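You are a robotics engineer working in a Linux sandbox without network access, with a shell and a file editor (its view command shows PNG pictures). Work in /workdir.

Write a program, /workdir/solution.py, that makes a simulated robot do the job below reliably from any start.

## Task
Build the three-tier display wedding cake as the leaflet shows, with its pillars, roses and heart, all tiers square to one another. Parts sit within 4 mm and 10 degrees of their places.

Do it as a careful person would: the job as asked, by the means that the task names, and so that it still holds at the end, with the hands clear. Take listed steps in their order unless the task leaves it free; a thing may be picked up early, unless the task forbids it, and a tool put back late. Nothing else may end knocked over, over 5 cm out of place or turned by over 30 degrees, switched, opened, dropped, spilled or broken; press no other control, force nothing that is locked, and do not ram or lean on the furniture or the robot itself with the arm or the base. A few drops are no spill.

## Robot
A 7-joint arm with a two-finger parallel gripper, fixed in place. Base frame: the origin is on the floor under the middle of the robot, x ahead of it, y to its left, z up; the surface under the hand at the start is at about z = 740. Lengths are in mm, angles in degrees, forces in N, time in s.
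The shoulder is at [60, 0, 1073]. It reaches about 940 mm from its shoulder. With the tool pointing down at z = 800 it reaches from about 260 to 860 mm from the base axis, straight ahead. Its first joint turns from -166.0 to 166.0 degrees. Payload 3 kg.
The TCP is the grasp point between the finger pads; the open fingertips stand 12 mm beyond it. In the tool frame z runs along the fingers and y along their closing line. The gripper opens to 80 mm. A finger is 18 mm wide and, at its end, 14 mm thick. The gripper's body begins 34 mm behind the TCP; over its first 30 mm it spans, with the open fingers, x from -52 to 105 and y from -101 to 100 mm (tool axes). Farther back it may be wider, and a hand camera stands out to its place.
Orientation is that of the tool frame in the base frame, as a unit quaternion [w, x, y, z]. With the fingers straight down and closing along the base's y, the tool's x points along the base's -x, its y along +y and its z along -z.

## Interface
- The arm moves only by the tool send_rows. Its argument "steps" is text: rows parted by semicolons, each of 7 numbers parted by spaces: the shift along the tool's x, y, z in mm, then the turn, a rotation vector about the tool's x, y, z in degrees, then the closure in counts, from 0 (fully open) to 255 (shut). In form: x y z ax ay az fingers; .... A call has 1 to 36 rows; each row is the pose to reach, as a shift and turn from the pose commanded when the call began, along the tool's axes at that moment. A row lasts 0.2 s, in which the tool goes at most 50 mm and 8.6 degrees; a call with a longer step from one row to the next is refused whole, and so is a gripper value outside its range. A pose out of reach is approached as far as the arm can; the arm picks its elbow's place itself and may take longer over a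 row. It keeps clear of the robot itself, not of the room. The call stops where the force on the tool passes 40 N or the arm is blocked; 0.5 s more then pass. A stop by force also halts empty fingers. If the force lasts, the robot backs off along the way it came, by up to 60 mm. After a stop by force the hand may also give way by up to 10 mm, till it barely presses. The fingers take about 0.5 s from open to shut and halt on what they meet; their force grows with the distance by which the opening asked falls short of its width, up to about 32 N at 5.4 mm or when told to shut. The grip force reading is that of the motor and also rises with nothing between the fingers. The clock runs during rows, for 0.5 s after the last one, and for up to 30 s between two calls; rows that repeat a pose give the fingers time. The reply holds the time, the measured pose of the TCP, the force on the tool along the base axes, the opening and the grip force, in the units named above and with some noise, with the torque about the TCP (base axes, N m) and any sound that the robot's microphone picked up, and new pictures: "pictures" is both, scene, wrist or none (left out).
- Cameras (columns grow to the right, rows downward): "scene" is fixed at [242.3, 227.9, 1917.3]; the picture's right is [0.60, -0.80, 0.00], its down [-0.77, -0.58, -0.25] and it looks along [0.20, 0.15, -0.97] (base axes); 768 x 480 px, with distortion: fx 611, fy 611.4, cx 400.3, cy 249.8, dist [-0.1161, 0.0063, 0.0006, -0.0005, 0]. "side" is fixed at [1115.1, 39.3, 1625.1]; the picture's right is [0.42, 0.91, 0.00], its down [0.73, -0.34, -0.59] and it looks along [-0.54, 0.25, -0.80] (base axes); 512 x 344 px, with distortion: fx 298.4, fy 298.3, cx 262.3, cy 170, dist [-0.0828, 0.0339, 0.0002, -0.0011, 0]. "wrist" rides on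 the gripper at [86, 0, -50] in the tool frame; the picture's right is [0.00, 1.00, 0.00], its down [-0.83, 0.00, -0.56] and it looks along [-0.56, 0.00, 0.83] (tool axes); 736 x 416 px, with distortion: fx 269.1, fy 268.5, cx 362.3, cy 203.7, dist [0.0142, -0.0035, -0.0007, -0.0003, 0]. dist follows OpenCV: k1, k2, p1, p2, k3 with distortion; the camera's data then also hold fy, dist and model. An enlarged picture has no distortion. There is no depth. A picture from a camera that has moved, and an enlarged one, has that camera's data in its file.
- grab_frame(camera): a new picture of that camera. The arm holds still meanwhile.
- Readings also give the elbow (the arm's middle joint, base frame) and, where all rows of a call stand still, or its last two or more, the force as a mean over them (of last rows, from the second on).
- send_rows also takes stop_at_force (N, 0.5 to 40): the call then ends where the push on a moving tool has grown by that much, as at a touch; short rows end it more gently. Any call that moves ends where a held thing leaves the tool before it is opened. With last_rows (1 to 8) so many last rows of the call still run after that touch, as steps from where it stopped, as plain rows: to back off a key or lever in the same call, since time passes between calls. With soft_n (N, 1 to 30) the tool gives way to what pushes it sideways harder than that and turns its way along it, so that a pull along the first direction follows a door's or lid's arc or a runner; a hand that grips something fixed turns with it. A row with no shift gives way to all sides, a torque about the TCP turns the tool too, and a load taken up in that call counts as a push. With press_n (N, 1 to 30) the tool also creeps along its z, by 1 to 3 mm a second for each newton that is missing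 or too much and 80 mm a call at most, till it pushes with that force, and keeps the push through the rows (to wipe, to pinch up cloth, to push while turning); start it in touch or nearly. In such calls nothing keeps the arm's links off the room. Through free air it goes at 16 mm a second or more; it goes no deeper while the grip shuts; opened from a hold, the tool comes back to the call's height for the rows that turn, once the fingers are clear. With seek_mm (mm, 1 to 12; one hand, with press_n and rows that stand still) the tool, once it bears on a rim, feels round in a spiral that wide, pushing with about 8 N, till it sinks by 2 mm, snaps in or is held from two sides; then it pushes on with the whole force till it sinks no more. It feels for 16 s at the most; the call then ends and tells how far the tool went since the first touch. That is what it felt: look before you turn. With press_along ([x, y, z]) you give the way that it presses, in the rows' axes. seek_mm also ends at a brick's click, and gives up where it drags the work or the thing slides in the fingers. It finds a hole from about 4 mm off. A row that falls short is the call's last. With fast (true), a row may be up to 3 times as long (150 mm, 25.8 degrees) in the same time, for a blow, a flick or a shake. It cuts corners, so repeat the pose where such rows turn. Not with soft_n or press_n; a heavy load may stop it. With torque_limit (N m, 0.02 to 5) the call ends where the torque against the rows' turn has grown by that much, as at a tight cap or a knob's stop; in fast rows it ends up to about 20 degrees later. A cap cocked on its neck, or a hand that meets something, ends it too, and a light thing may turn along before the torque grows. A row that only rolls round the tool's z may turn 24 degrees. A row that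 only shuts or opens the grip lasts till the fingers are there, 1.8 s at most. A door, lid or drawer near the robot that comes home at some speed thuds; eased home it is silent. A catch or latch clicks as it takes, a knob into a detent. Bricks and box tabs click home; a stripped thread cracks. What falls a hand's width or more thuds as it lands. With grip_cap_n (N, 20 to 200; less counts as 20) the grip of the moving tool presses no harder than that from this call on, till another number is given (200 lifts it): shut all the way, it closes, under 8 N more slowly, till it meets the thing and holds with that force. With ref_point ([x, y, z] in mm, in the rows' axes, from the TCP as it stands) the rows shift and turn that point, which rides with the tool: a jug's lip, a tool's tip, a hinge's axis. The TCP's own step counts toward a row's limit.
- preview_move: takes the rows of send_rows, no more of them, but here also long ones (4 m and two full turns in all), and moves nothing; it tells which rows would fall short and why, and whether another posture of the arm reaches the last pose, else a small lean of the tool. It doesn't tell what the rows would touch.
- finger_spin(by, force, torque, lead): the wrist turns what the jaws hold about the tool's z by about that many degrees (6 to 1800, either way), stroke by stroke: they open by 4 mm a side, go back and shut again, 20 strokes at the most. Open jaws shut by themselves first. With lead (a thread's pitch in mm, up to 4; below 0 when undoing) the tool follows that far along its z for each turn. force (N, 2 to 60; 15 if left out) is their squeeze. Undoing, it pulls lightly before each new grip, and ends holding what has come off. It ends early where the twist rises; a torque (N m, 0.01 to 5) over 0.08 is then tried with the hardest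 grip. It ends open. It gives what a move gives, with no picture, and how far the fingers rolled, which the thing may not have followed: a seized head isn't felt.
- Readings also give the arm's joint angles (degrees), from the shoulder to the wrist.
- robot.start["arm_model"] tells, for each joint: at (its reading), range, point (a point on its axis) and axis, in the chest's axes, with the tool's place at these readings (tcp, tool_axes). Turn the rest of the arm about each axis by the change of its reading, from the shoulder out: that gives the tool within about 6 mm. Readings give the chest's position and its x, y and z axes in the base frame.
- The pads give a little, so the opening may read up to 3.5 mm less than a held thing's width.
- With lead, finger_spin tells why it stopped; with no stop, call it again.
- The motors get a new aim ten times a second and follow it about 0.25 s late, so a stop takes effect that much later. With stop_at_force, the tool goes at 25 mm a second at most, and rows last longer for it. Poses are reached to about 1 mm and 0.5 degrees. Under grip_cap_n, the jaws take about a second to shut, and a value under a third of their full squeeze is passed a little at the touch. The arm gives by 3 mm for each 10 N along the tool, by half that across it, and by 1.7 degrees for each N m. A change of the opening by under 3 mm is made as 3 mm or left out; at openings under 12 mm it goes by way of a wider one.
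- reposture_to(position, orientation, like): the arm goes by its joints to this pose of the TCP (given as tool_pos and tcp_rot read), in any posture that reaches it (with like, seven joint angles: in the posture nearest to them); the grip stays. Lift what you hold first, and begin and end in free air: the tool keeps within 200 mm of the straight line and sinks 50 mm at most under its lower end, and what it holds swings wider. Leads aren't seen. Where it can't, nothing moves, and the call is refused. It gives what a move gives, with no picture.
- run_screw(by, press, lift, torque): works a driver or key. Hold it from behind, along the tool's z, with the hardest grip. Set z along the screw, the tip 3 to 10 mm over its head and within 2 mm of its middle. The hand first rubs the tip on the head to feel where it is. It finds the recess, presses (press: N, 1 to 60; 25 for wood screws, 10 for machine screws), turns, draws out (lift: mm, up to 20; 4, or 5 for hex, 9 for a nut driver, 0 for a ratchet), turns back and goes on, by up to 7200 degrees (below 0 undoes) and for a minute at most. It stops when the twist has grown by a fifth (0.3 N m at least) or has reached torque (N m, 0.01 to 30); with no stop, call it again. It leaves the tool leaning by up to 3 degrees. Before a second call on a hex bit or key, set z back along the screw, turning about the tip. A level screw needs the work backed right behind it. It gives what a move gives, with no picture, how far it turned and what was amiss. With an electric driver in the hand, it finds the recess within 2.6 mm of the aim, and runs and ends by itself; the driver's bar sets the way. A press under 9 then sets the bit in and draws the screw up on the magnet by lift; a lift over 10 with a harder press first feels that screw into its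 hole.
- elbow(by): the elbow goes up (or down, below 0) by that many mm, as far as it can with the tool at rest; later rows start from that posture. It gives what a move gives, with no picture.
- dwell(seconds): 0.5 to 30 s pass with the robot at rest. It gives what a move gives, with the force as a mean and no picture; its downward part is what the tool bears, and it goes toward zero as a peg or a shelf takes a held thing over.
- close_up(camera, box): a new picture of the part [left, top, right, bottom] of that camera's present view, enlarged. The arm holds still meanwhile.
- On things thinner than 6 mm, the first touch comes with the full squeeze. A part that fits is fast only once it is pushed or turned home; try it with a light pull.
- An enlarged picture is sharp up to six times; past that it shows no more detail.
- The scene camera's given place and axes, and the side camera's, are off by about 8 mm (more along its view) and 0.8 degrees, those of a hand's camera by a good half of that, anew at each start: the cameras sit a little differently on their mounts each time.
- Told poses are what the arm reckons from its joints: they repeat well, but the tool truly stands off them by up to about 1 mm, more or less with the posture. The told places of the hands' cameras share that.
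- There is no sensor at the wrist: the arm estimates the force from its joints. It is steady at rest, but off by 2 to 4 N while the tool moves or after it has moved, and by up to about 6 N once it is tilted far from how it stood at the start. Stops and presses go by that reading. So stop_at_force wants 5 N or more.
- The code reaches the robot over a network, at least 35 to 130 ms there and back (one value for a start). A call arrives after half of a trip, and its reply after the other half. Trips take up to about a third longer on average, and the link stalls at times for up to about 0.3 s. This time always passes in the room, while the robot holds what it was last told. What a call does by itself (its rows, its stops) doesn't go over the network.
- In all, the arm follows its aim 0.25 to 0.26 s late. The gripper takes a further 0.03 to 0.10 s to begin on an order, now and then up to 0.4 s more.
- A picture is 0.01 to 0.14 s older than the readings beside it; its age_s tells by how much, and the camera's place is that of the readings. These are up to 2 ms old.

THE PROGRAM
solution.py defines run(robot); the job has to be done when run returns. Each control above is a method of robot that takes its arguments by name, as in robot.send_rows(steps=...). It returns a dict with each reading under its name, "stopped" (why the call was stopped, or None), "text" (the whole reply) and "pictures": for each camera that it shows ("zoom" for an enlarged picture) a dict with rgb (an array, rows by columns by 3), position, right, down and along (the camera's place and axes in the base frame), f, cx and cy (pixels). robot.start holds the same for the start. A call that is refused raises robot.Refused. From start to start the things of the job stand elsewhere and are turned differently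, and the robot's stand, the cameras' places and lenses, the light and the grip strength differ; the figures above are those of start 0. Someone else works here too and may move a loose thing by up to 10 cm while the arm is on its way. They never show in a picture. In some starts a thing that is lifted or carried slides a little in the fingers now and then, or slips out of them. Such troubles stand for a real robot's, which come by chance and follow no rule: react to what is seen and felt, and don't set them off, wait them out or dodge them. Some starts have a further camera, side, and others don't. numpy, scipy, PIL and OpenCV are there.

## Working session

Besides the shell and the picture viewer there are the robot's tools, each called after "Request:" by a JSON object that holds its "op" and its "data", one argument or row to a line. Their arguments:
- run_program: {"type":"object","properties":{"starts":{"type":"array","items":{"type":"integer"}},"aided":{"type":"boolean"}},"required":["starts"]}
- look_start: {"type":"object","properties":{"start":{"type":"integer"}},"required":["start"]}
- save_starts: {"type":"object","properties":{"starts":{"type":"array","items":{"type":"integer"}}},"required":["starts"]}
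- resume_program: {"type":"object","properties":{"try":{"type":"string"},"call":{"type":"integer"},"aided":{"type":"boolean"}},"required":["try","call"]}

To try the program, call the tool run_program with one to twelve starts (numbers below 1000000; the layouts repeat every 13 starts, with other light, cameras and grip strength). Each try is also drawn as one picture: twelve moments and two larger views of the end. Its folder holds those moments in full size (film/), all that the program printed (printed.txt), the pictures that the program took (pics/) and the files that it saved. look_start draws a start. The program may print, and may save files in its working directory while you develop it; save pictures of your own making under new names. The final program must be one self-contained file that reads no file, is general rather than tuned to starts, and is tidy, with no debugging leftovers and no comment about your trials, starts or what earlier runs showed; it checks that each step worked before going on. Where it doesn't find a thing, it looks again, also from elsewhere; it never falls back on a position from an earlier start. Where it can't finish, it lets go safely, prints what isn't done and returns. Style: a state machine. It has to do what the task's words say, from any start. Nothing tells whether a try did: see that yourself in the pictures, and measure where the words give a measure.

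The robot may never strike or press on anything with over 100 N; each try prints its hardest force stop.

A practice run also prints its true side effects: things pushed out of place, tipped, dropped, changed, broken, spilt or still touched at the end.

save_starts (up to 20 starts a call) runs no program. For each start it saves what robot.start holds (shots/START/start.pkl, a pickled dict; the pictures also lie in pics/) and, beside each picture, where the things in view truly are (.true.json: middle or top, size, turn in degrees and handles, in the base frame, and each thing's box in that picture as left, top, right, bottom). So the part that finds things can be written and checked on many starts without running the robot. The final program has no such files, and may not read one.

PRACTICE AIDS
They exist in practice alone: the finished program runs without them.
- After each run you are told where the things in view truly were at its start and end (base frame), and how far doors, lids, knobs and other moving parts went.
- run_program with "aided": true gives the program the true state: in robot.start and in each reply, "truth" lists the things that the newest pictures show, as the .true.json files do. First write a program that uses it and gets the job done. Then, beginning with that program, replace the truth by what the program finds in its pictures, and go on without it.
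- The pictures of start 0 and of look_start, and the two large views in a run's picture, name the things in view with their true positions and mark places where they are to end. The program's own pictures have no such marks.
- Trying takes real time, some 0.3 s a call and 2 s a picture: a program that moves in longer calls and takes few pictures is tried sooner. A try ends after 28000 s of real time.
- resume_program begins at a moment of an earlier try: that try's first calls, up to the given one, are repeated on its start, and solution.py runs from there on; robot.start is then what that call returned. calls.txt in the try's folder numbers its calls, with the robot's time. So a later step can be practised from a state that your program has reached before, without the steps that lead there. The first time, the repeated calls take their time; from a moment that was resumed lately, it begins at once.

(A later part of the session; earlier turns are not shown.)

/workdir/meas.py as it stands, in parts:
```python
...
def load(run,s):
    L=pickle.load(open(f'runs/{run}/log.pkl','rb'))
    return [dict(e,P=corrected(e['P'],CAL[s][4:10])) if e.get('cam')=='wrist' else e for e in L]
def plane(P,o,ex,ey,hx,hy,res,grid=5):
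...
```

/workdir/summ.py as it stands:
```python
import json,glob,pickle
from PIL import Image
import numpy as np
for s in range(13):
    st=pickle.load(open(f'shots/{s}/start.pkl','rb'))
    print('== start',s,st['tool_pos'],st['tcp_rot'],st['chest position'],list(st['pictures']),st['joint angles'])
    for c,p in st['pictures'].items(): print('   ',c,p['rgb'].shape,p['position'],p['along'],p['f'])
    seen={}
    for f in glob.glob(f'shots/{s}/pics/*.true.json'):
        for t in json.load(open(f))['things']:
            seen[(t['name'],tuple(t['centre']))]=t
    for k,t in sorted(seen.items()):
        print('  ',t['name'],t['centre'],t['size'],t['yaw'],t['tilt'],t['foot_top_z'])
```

View /workdir/start0/pics/000_scene.png

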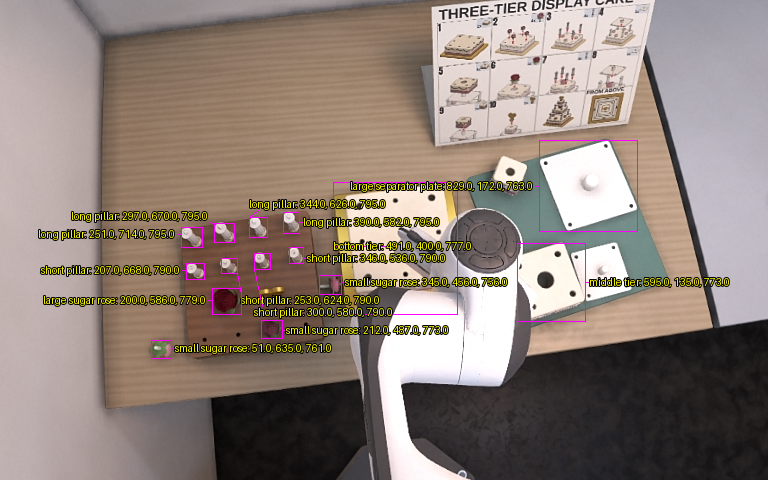

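```bash
cd /workdir; ls runs/003_start0/pics runs/004_start6/pics | head -120; python3 summ.py | tail -115 | grep -v pillar
```

```text
runs/003_start0/pics:
000_scene.json
000_scene.png
000_side.json
000_side.png
000_wrist.json
000_wrist.png
002_wrist.json
002_wrist.png
004_wrist.json
004_wrist.png
005_zoom.json
005_zoom.png
006_zoom.json
006_zoom.png
009_wrist.json
009_wrist.png
011_wrist.json
011_wrist.png
014_wrist.json
014_wrist.png
016_wrist.json
016_wrist.png
020_wrist.json
020_wrist.png
021_zoom.json
021_zoom.png
022_zoom.json
022_zoom.png
023_zoom.json
023_zoom.png
024_zoom.json
024_zoom.png
025_zoom.json
025_zoom.png
026_zoom.json
026_zoom.png
028_wrist.json
028_wrist.png
029_zoom.json
029_zoom.png
030_zoom.json
030_zoom.png
031_zoom.json
031_zoom.png
032_zoom.json
032_zoom.png
033_zoom.json
033_zoom.png
034_zoom.json
034_zoom.png
037_wrist.json
037_wrist.png
038_zoom.json
038_zoom.png
039_zoom.json
039_zoom.png
040_zoom.json
040_zoom.png
041_zoom.json
041_zoom.png
042_zoom.json
042_zoom.png
043_zoom.json
043_zoom.png
047_wrist.json
047_wrist.png
048_zoom.json
048_zoom.png
049_zoom.json
049_zoom.png
050_zoom.json
050_zoom.png
051_zoom.json
051_zoom.png
053_wrist.json
053_wrist.png
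054_zoom.json
054_zoom.png
055_zoom.json
055_zoom.png
056_zoom.json
056_zoom.png
057_zoom.json
057_zoom.png
060_wrist.json
060_wrist.png
061_zoom.json
061_zoom.png
062_zoom.json
062_zoom.png
063_zoom.json
063_zoom.png
064_zoom.json
064_zoom.png

runs/004_start6/pics:
000_scene.json
000_scene.png
000_side.json
000_side.png
000_wrist.json
000_wrist.png
003_wrist.json
003_wrist.png
004_scene.json
004_scene.png
006_wrist.json
006_wrist.png
007_scene.json
007_scene.png
009_wrist.json
009_wrist.png
010_scene.json
010_scene.png
013_wrist.json
013_wrist.png
014_zoom.json
014_zoom.png
018_wrist.json
   large separator plate [803.0, 202.0, 763.0] [160.0, 160.0, 31.0] -44.0 0 [748.0, 779.0]
   large sugar rose [186.0, 642.0, 779.0] [46.0, 46.0, 46.0] -46.0 0 [756.0, 802.0]
   middle tier [540.0, 217.0, 773.0] [120.0, 120.0, 50.0] -72.0 0 [748.0, 798.0]
   small sugar rose [81.0, 785.0, 757.0] [33.0, 33.0, 42.0] 51.0 90 [737.0, 776.0]
   small sugar rose [105.0, 634.0, 773.0] [33.0, 33.0, 42.0] -46.0 0 [752.0, 794.0]
   small sugar rose [150.0, 588.0, 773.0] [33.0, 33.0, 42.0] -46.0 0 [752.0, 794.0]
   small sugar rose [274.0, 456.0, 756.0] [33.0, 33.0, 42.0] -134.0 90 [733.0, 779.0]
== start 8 [436.2, 308.8, 1114.0] [0.0, 0.0, 1.0, 0.0] [-0.1, -0.0, 1073.1] ['scene', 'wrist', 'side'] [38.2, -12.2, 1.1, 125.8, 0.2, 66.4, 39.2]
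    scene (480, 768, 3) [ 189.2  123.3 1936.7] [ 0.1518  0.153  -0.9765] 611.0
    wrist (416, 736, 3) [ 349.2  307.7 1163.7] [ 5.618e-01  5.000e-04 -8.272e-01] 269.1
    side (344, 512, 3) [ 848.8 -435.3 1472. ] [-0.3574  0.6895 -0.63  ] 364.0
   bottom tier [403.0, 331.0, 777.0] [240.0, 240.0, 74.0] -41.0 0 [740.0, 814.0]
   large separator plate [752.0, 72.0, 763.0] [160.0, 160.0, 31.0] -50.0 0 [748.0, 779.0]
   large sugar rose [144.0, 525.0, 779.0] [46.0, 46.0, 46.0] -45.0 0 [756.0, 802.0]
   middle tier [516.0, 96.0, 773.0] [120.0, 120.0, 50.0] -50.0 0 [748.0, 798.0]
   small sugar rose [1.0, 631.0, 757.0] [33.0, 33.0, 42.0] -126.0 90 [736.0, 777.0]
   small sugar rose [107.0, 471.0, 773.0] [33.0, 33.0, 42.0] -45.0 0 [752.0, 794.0]
   small sugar rose [139.0, 310.0, 761.0] [33.0, 33.0, 42.0] -28.0 180 [740.0, 782.0]
   small sugar rose [153.0, 426.0, 773.0] [33.0, 33.0, 42.0] -45.0 0 [752.0, 794.0]
== start 9 [393.3, 284.7, 1105.8] [0.001, -0.001, 1.0, 0.001] [0.1, 0.0, 1073.1] ['scene', 'wrist', 'side'] [38.1, -20.6, 2.2, 135.2, 0.9, 65.2, 39.7]
    scene (480, 768, 3) [  19.1   55.3 2262.6] [ 0.2118  0.1901 -0.9586] 611.0
    wrist (416, 736, 3) [ 305.9  284.3 1155.5] [ 0.5641  0.0035 -0.8257] 269.1
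    side (344, 512, 3) [ 442.5 -302.4 1765.3] [-0.0446  0.514  -0.8566] 365.5
   bottom tier [385.0, 364.0, 777.0] [240.0, 240.0, 74.0] -45.0 0 [740.0, 814.0]
   large separator plate [717.0, 136.0, 763.0] [160.0, 160.0, 31.0] -178.0 0 [748.0, 779.0]
   large sugar rose [109.0, 566.0, 779.0] [46.0, 46.0, 46.0] -48.0 0 [756.0, 802.0]
   middle tier [429.0, 89.0, 773.0] [120.0, 120.0, 50.0] -139.0 0 [748.0, 798.0]
   small sugar rose [-26.0, 634.0, 761.0] [33.0, 33.0, 42.0] -106.0 180 [740.0, 782.0]
   small sugar rose [71.0, 513.0, 773.0] [33.0, 33.0, 42.0] -48.0 0 [752.0, 794.0]
   small sugar rose [157.0, 418.0, 773.0] [33.0, 33.0, 42.0] -48.0 0 [752.0, 794.0]
   small sugar rose [251.0, 432.0, 756.0] [33.0, 33.0, 42.0] -135.0 90 [733.0, 779.0]
== start 10 [478.1, 36.9, 1052.2] [0.0, -0.001, 1.0, 0.0] [0.0, -0.0, 1072.8] ['scene', 'wrist', 'side'] [4.5, -20.9, 0.5, 143.7, 0.2, 57.2, 4.8]
    scene (480, 768, 3) [ 114.6  374.  1865.8] [ 0.3075  0.0532 -0.9501] 446.9
    wrist (416, 736, 3) [ 391.5   36.  1102.1] [ 0.5636  0.0011 -0.8261] 269.1
    side (344, 512, 3) [ 637.6 -200.6 1715.4] [-0.1119  0.5594 -0.8213] 343.7
   bottom tier [521.0, 442.0, 777.0] [240.0, 240.0, 74.0] -47.0 0 [740.0, 814.0]
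   large separator plate [835.0, 190.0, 763.0] [160.0, 160.0, 31.0] -45.0 0 [748.0, 779.0]
   large sugar rose [239.0, 628.0, 779.0] [46.0, 46.0, 46.0] -36.0 0 [756.0, 802.0]
   middle tier [597.0, 223.0, 773.0] [120.0, 120.0, 50.0] 39.0 0 [748.0, 798.0]
   small sugar rose [85.0, 659.0, 761.0] [33.0, 33.0, 42.0] 99.0 180 [740.0, 782.0]
   small sugar rose [212.0, 569.0, 773.0] [33.0, 33.0, 42.0] -36.0 0 [752.0, 794.0]
   small sugar rose [263.0, 531.0, 773.0] [33.0, 33.0, 42.0] -36.0 0 [752.0, 794.0]
   small sugar rose [315.0, 493.0, 773.0] [33.0, 33.0, 42.0] -36.0 0 [752.0, 794.0]
== start 11 [423.2, 237.2, 1050.3] [0.0, 0.0, 1.0, 0.0] [-0.1, 0.0, 1073.2] ['scene', 'wrist', 'side'] [31.4, -18.2, 1.6, 141.5, 0.6, 56.7, 32.7]
    scene (480, 768, 3) [ 260.1  161.9 1961.5] [ 0.1782  0.1534 -0.972 ] 595.1
    wrist (416, 736, 3) [ 338.   237.9 1099.9] [ 0.5635  0.0014 -0.8261] 269.1
    side (344, 512, 3) [1068.3  118.8 1740.2] [-0.5043  0.1559 -0.8493] 299.2
   bottom tier [483.0, 416.0, 777.0] [240.0, 240.0, 74.0] -46.0 0 [740.0, 814.0]
   large separator plate [813.0, 149.0, 763.0] [160.0, 160.0, 31.0] -46.0 0 [748.0, 779.0]
   large sugar rose [220.0, 607.0, 779.0] [46.0, 46.0, 46.0] -49.0 0 [756.0, 802.0]
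   middle tier [572.0, 122.0, 773.0] [120.0, 120.0, 50.0] 14.0 0 [748.0, 798.0]
   small sugar rose [112.0, 629.0, 772.0] [33.0, 33.0, 42.0] -44.0 6 [750.0, 795.0]
   small sugar rose [131.0, 447.0, 762.0] [33.0, 33.0, 42.0] -159.0 140 [733.0, 791.0]
   small sugar rose [146.0, 777.0, 756.0] [33.0, 33.0, 42.0] 41.0 90 [736.0, 776.0]
   small sugar rose [180.0, 555.0, 773.0] [33.0, 33.0, 42.0] -49.0 0 [752.0, 794.0]
== start 12 [134.1, 537.7, 1014.0] [0.0, 0.001, 1.0, 0.001] [0.0, -0.2, 1073.0] ['scene', 'wrist', 'side'] [82.0, 2.7, 0.2, 124.1, 0.0, 53.1, 82.3]
    scene (480, 768, 3) [ 411.1  483.6 1935.4] [ 0.0338 -0.0998 -0.9944] 502.7
    wrist (416, 736, 3) [  46.4  538.2 1063.9] [ 5.640e-01  5.000e-04 -8.258e-01] 269.1
    side (344, 512, 3) [ 738.1 -620.6 1821.8] [-0.1717  0.6805 -0.7123] 431.4
   bottom tier [519.0, 408.0, 777.0] [240.0, 240.0, 74.0] 45.0 0 [740.0, 814.0]
   large separator plate [805.0, 151.0, 763.0] [160.0, 160.0, 31.0] -45.0 0 [748.0, 779.0]
   large sugar rose [221.0, 602.0, 779.0] [46.0, 46.0, 46.0] -47.0 0 [756.0, 802.0]
   middle tier [568.0, 154.0, 773.0] [120.0, 120.0, 50.0] -45.0 0 [748.0, 798.0]
   small sugar rose [52.0, 689.0, 757.0] [33.0, 33.0, 42.0] 43.0 90 [733.0, 780.0]
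   small sugar rose [183.0, 549.0, 773.0] [33.0, 33.0, 42.0] -47.0 0 [752.0, 794.0]
   small sugar rose [262.0, 410.0, 773.0] [33.0, 33.0, 42.0] 54.0 4 [750.0, 795.0]
   small sugar rose [359.0, 448.0, 761.0] [33.0, 33.0, 42.0] 48.0 120 [733.0, 789.0]
```

```bash
cd /workdir; cat dev/e2.py dev/e3.py; cat shots/0/pics/*wrist.json; ls shots/0 shots/0/pics
```

```text
def run(robot):
    import builtins
    a=A(robot)
    T={}
    def upd(tr):
        for t in tr or []: T[(t['name'],tuple(t['centre']))]=t
    upd(robot.start['truth'])
    C=[np.array(t['centre']) for t in T.values() if t['name']=='bottom tier'][0]; C[2]=814
    u=np.array([1,1,0])/2**.5; v=np.array([-1,1,0])/2**.5
    a.go([a.p[0],a.p[1],1120],ori(0))
    for dv in (-330,0,300):
        a.look(C+v*dv-u*30,45,400,25); a.pic(tag='over'); upd(a.log[-1]['truth'])
        a.pic('scene',tag='scene')
    for yaw,tilt,dist in [(45,30,230),(-35,10,230),(45,-15,250),(125,10,230),(195,0,230)]:
        a.look(C,yaw,dist,tilt); a.go(hold=1); P=a.pic(tag='cake'); a.zoom_at(P,C,115,tag='cakez')
    a.look(C,110,300,10)
    K=np.mean([t['centre'] for t in T.values() if 'pillar' in t['name']],0)-u*64
    a.look(K,45,280,25); P=a.pic(tag='rack'); a.zoom_at(P,K,170,tag='rackz')
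    for t in list(T.values()):
        if t['name']=='small sugar rose' and (t['tilt']>0 or t['foot_top_z'][0]!=752):
            X=np.array(t['centre'])
            for yaw,tilt in [(45,30),(15,0),(85,0)]:
                a.look(X,yaw,240,tilt); P=a.pic(tag='tmp'); a.log.pop(); a.zoom_at(P,X,45,tag='rose'); a.log[-1]['thing']=t
    a.look(C,45,330,25)
    a.look(C-v*350,20,300,20); a.pic(tag='mat')
    a.log.append(dict(tag='truth',T=list(T.values())))
    a.save()
    pass
def run(robot):
    a=A(robot)
    S=robot.start['pictures']['scene']; D=robot.start['pictures']['side']
    def shots(tag):
        c=a.p-a.R[:,2]*70
        a.zoom_at(S,c,130,'scene',tag); a.zoom_at(D,c,130,'side',tag)
    a.go([480,300,1150],ori(30))
    R=ori(30,-105)
    a.go([560,400,1200],R); shots('camdown')
    a.go(R=R@rot('z',90)); shots('side')
    a.go(R=R,g=255); shots('camdown')
    a.go(R=R@rot('z',-90),g=0); shots('side')
    a.go(R=R@rot('z',-180)); shots('camup')
    a.go(g=255,hold=4); shots('camup')
    a.save()
{"position": [331.5, 248.3, 1110.7], "right": [0.0043, 1.0, 0.0017], "down": [0.8262, -0.0045, 0.5634], "along": [0.5634, -0.001, -0.8262], "f": 269.1, "cx": 362.3, "cy": 203.7, "fy": 268.5, "dist": [0.0142, -0.0035, -0.0007, -0.0003, 0], "model": "radial", "age_s": 0.056}shots/0:
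pics
start.pkl

shots/0/pics:
000_scene.json
000_scene.png
000_scene.true.json
000_side.json
000_side.png
000_side.true.json
000_wrist.json
000_wrist.png
000_wrist.true.json
```

```bash
cd /workdir; python3 - <<'E'
import pickle,numpy as np,cv2
for s in (6,):
    L=pickle.load(open(f'runs/004_start{s}/log.pkl','rb'))
    print([(i,e['tag']) for i,e in enumerate(L)])
    ims=[e['P']['rgb'] for e in L if e['tag'] in('over','rack','rackz','mat')]
    ims=[cv2.resize(i,(736,416)) for i in ims]
    o=np.vstack([np.hstack(ims[k:k+2]) for k in (0,2,4)])
    cv2.imwrite('v/m.png',o[...,::-1])
    print([e['P']['rgb'].shape for e in L if 'P' in e])
E
```

```text
[(0, 'over'), (1, 'scene'), (2, 'over'), (3, 'scene'), (4, 'over'), (5, 'scene'), (6, 'cake'), (7, 'cakez'), (8, 'cake'), (9, 'cakez'), (10, 'cake'), (11, 'cakez'), (12, 'cake'), (13, 'cakez'), (14, 'cake'), (15, 'cakez'), (16, 'rack'), (17, 'rackz'), (18, 'rose'), (19, 'rose'), (20, 'rose'), (21, 'rose'), (22, 'rose'), (23, 'rose'), (24, 'mat'), (25, 'truth')]
[(416, 736, 3), (480, 768, 3), (416, 736, 3), (480, 768, 3), (416, 736, 3), (480, 768, 3), (416, 736, 3), (416, 736, 3), (416, 736, 3), (416, 736, 3), (416, 736, 3), (416, 736, 3), (416, 736, 3), (416, 736, 3), (416, 736, 3), (416, 736, 3), (416, 736, 3), (416, 736, 3), (416, 736, 3), (416, 736, 3), (416, 736, 3), (416, 736, 3), (416, 736, 3), (416, 736, 3), (416, 736, 3)]
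```

View /workdir/v/m.png

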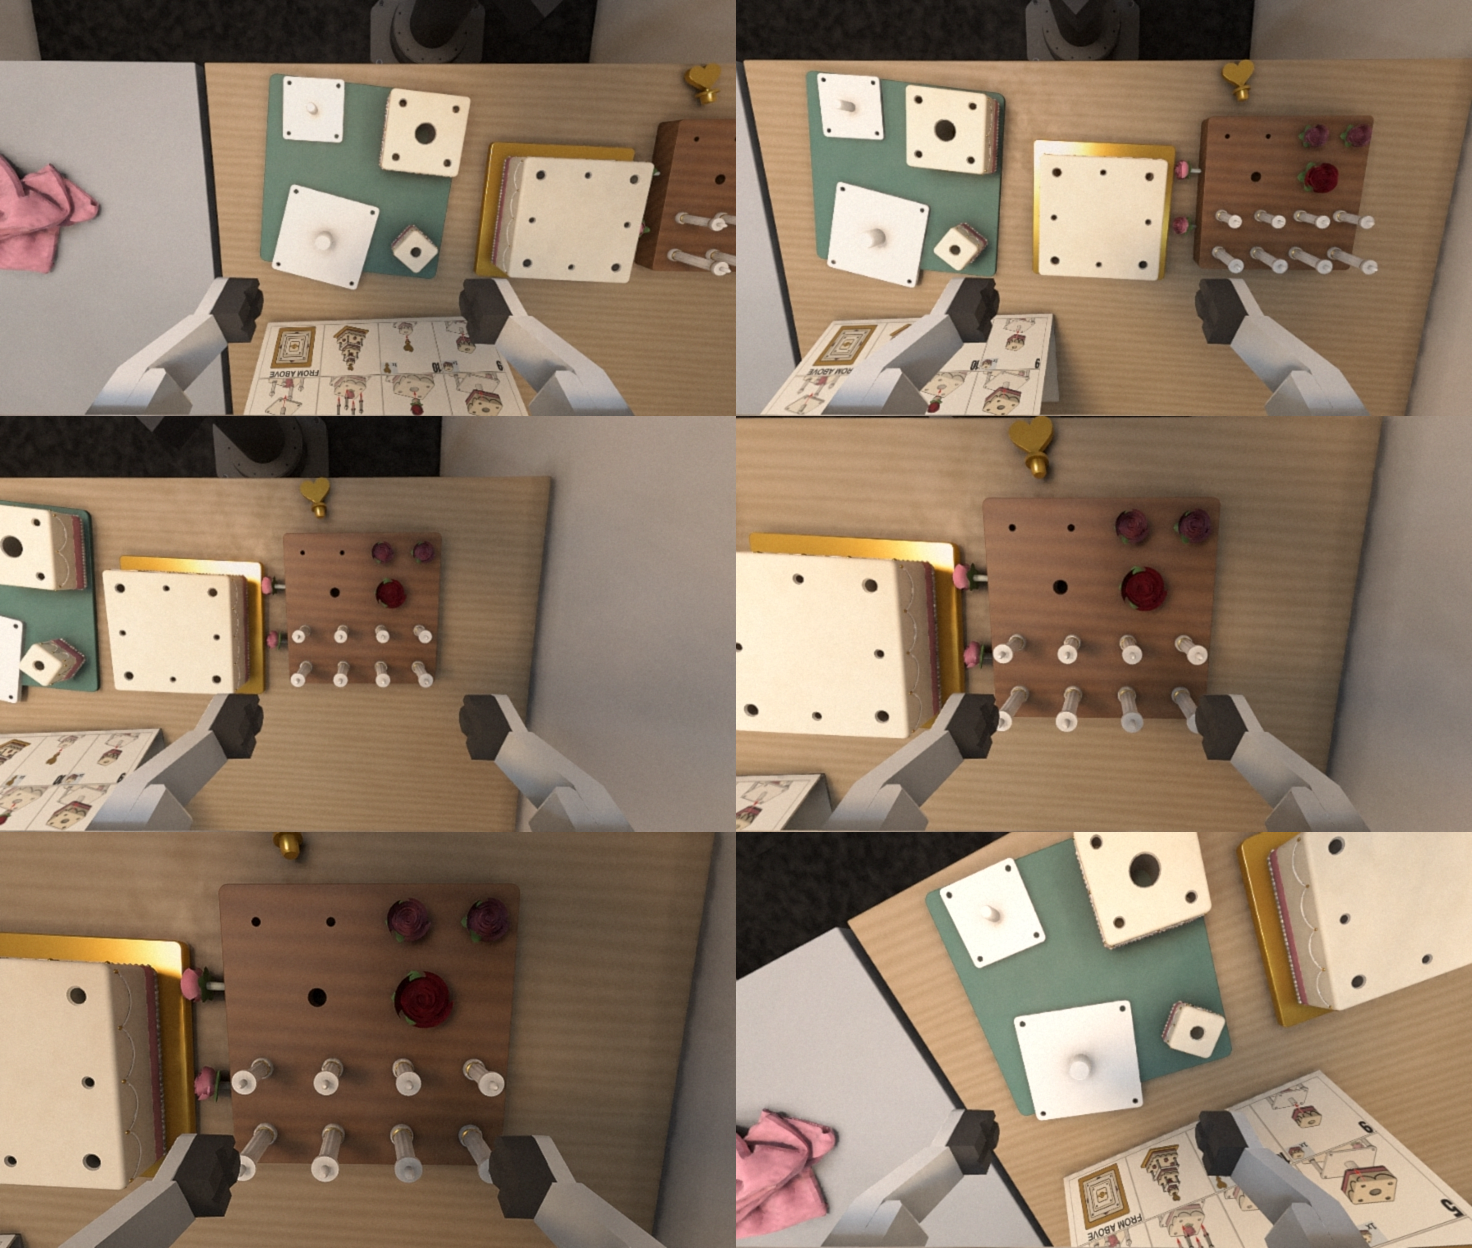

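```bash
cd /workdir; python3 - <<'E'
import pickle,numpy as np,cv2
np.set_printoptions(precision=3,suppress=True,linewidth=160)
for s in (0,4,6,12):
    L=pickle.load(open(f'runs/004_start{s}/log.pkl','rb'))
    W=[e for e in L if e.get('cam')=='wrist']
    A=np.vstack([np.hstack([e['R'],np.eye(3)]) for e in W]); b=np.concatenate([np.array(e['P']['position'])-e['p'] for e in W])
    x=np.linalg.lstsq(A,b,rcond=None)[0]; r=(A@x-b).reshape(-1,3)
    from scipy.spatial.transform import Rotation as Rot
    rv=np.array([Rot.from_matrix(e['R'].T@np.array([e['P']['right'],e['P']['down'],e['P']['along']]).T).as_rotvec(degrees=True) for e in W])
    print(s,x,r.std(0),abs(r).max(),rv.mean(0),rv.std(0))
print({k:v for k,v in W[4]['P'].items() if k!='rgb'},W[4]['box'])
st=pickle.load(open('shots/0/start.pkl','rb'))
print({k:v for k,v in st.items() if k not in('pictures','text','truth')})
ims=[cv2.resize(pickle.load(open(f'shots/{s}/start.pkl','rb'))['pictures']['scene']['rgb'],(480,300),interpolation=cv2.INTER_AREA) for s in range(1,13)]
cv2.imwrite('v/m.png',np.vstack([np.hstack(ims[k:k+3]) for k in (0,3,6,9)])[...,::-1])
E
```

```text
0 [ 86.1    -0.062 -50.474  -0.058   0.916  -0.513] [0.279 0.216 0.337] 1.2704854455111843 [-26.831 -26.806  87.046] [0.102 0.096 0.112]
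4 [ 88.549  -0.101 -48.798   1.068  -0.524  -0.575] [0.292 0.165 0.119] 0.8632293953387844 [-26.805 -26.812  87.058] [0.061 0.035 0.061]
6 [ 86.162   0.042 -50.424   0.546  -1.039  -0.483] [0.165 0.235 0.235] 0.8559170678441319 [-26.783 -26.874  87.031] [0.1   0.095 0.061]
12 [ 86.045   0.154 -50.41   -1.132   0.152  -0.5  ] [0.668 0.272 0.385] 3.0167881447206213 [-26.805 -26.909  87.048] [0.098 0.205 0.331]
{'position': array([ 504.7,  395.9, 1043.7]), 'right': array([-0.704,  0.71 , -0.006]), 'down': array([0.708, 0.703, 0.074]), 'along': array([ 0.057,  0.048, -0.997]), 'f': 418.2, 'cx': 368.8, 'cy': 205.7, 'age_s': 0.039} [124, 71, 599, 339]
{'stopped': None, 'time': 0.0, 'tool_pos': [417.7, 246.8, 1060.8], 'tcp_rot': [0.0, 0.002, 1.0, 0.001], 'ft_force': [0.0, 0.0, 0.0], 'ft_torque': [0.0, 0.0, 0.0], 'gripper_width': 80.0, 'finger_force': 0.0, 'joint angles': [32.7, -18.8, 1.9, 140.4, 0.7, 58.3, 34.3], 'elbow': [39.1, -11.0, 1398.9], 'chest position': [0.1, 0.2, 1073.1], 'chest axes': [[1.0, 0.0, 0.0], [0.0, 1.0, 0.0], [0.0, 0.0, 1.0]], 'arm_model': {'at': [32.66, -18.81, 1.86, 140.41, 0.73, 58.34, 34.26], 'range': [[-164.0, 164.0], [-99.0, 99.0], [-164.0, 164.0], [6.0, 174.0], [-164.0, 164.0], [-33.0, 179.0], [-209.0, 119.0]], 'point': [[60.0, 0.0, 0.0], [60.0, 0.0, 0.0], [-25.8, -55.0, 299.1], [38.5, -10.6, 325.7], [344.7, 197.6, 194.7], [344.7, 197.6, 194.7], [417.7, 246.9, 87.8]], 'axis': [[0.0, 0.0, 1.0], [-0.5397, 0.8419, 0.0], [-0.2714, -0.174, 0.9466], [-0.5652, 0.8249, -0.0104], [0.7056, 0.4768, -0.5241], [-0.5597, 0.8287, 0.0004], [0.0005, 0.0009, -1.0]], 'slides': [False, False, False, False, False, False, False], 'tcp': [417.8, 247.0, -12.2], 'tool_axes': [[-1.0, 0.004, -0.0005], [0.004, 1.0, 0.0009], [0.0005, 0.0009, -1.0]]}}
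```

View /workdir/v/m.png

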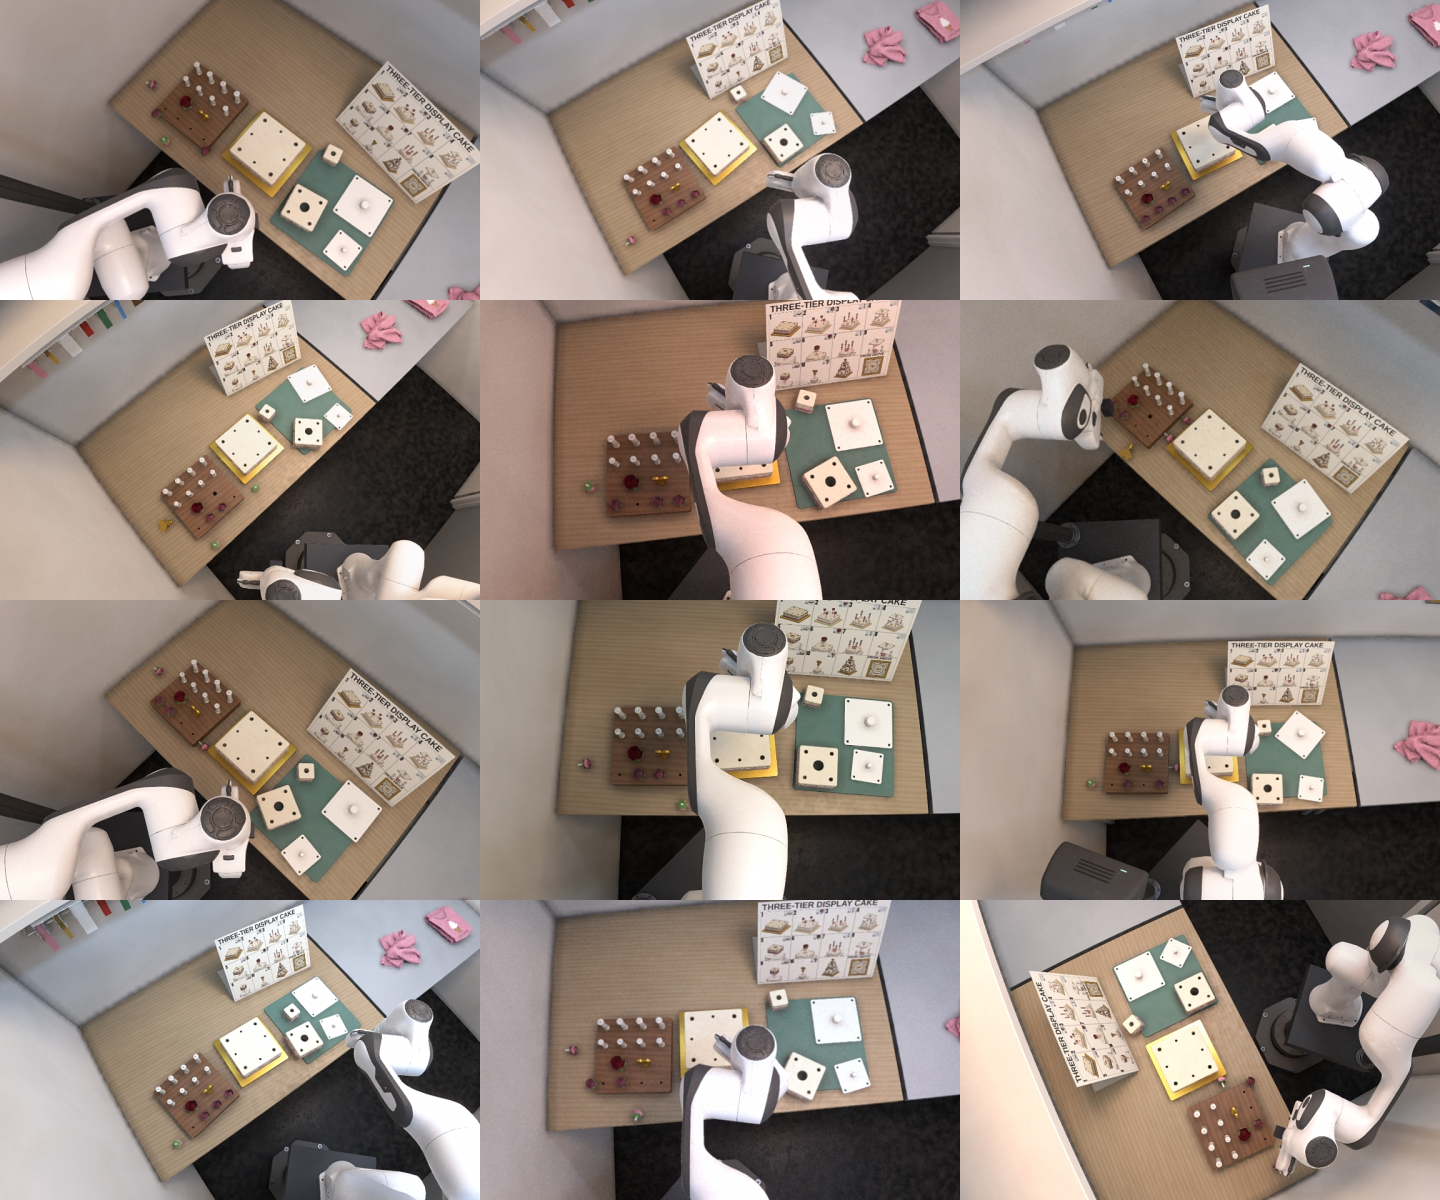

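```bash
cd /workdir; python3 - <<'E'
from meas import *
ims=[]
for s in (0,2,4,7,9,10):
    P=pickle.load(open(f'shots/{s}/start.pkl','rb'))['pictures']['scene']
    u=np.array([1,1,0])/2**.5; r=np.array([1,-1,0])/2**.5
    ims.append(plane(P,u*750+[0,0,740],r,u,760,520,2.0,50))
cv2.imwrite('v/m.png',np.vstack([np.hstack(ims[k:k+2]) for k in (0,2,4)])[...,::-1])
E
```

```text
(no output)
```

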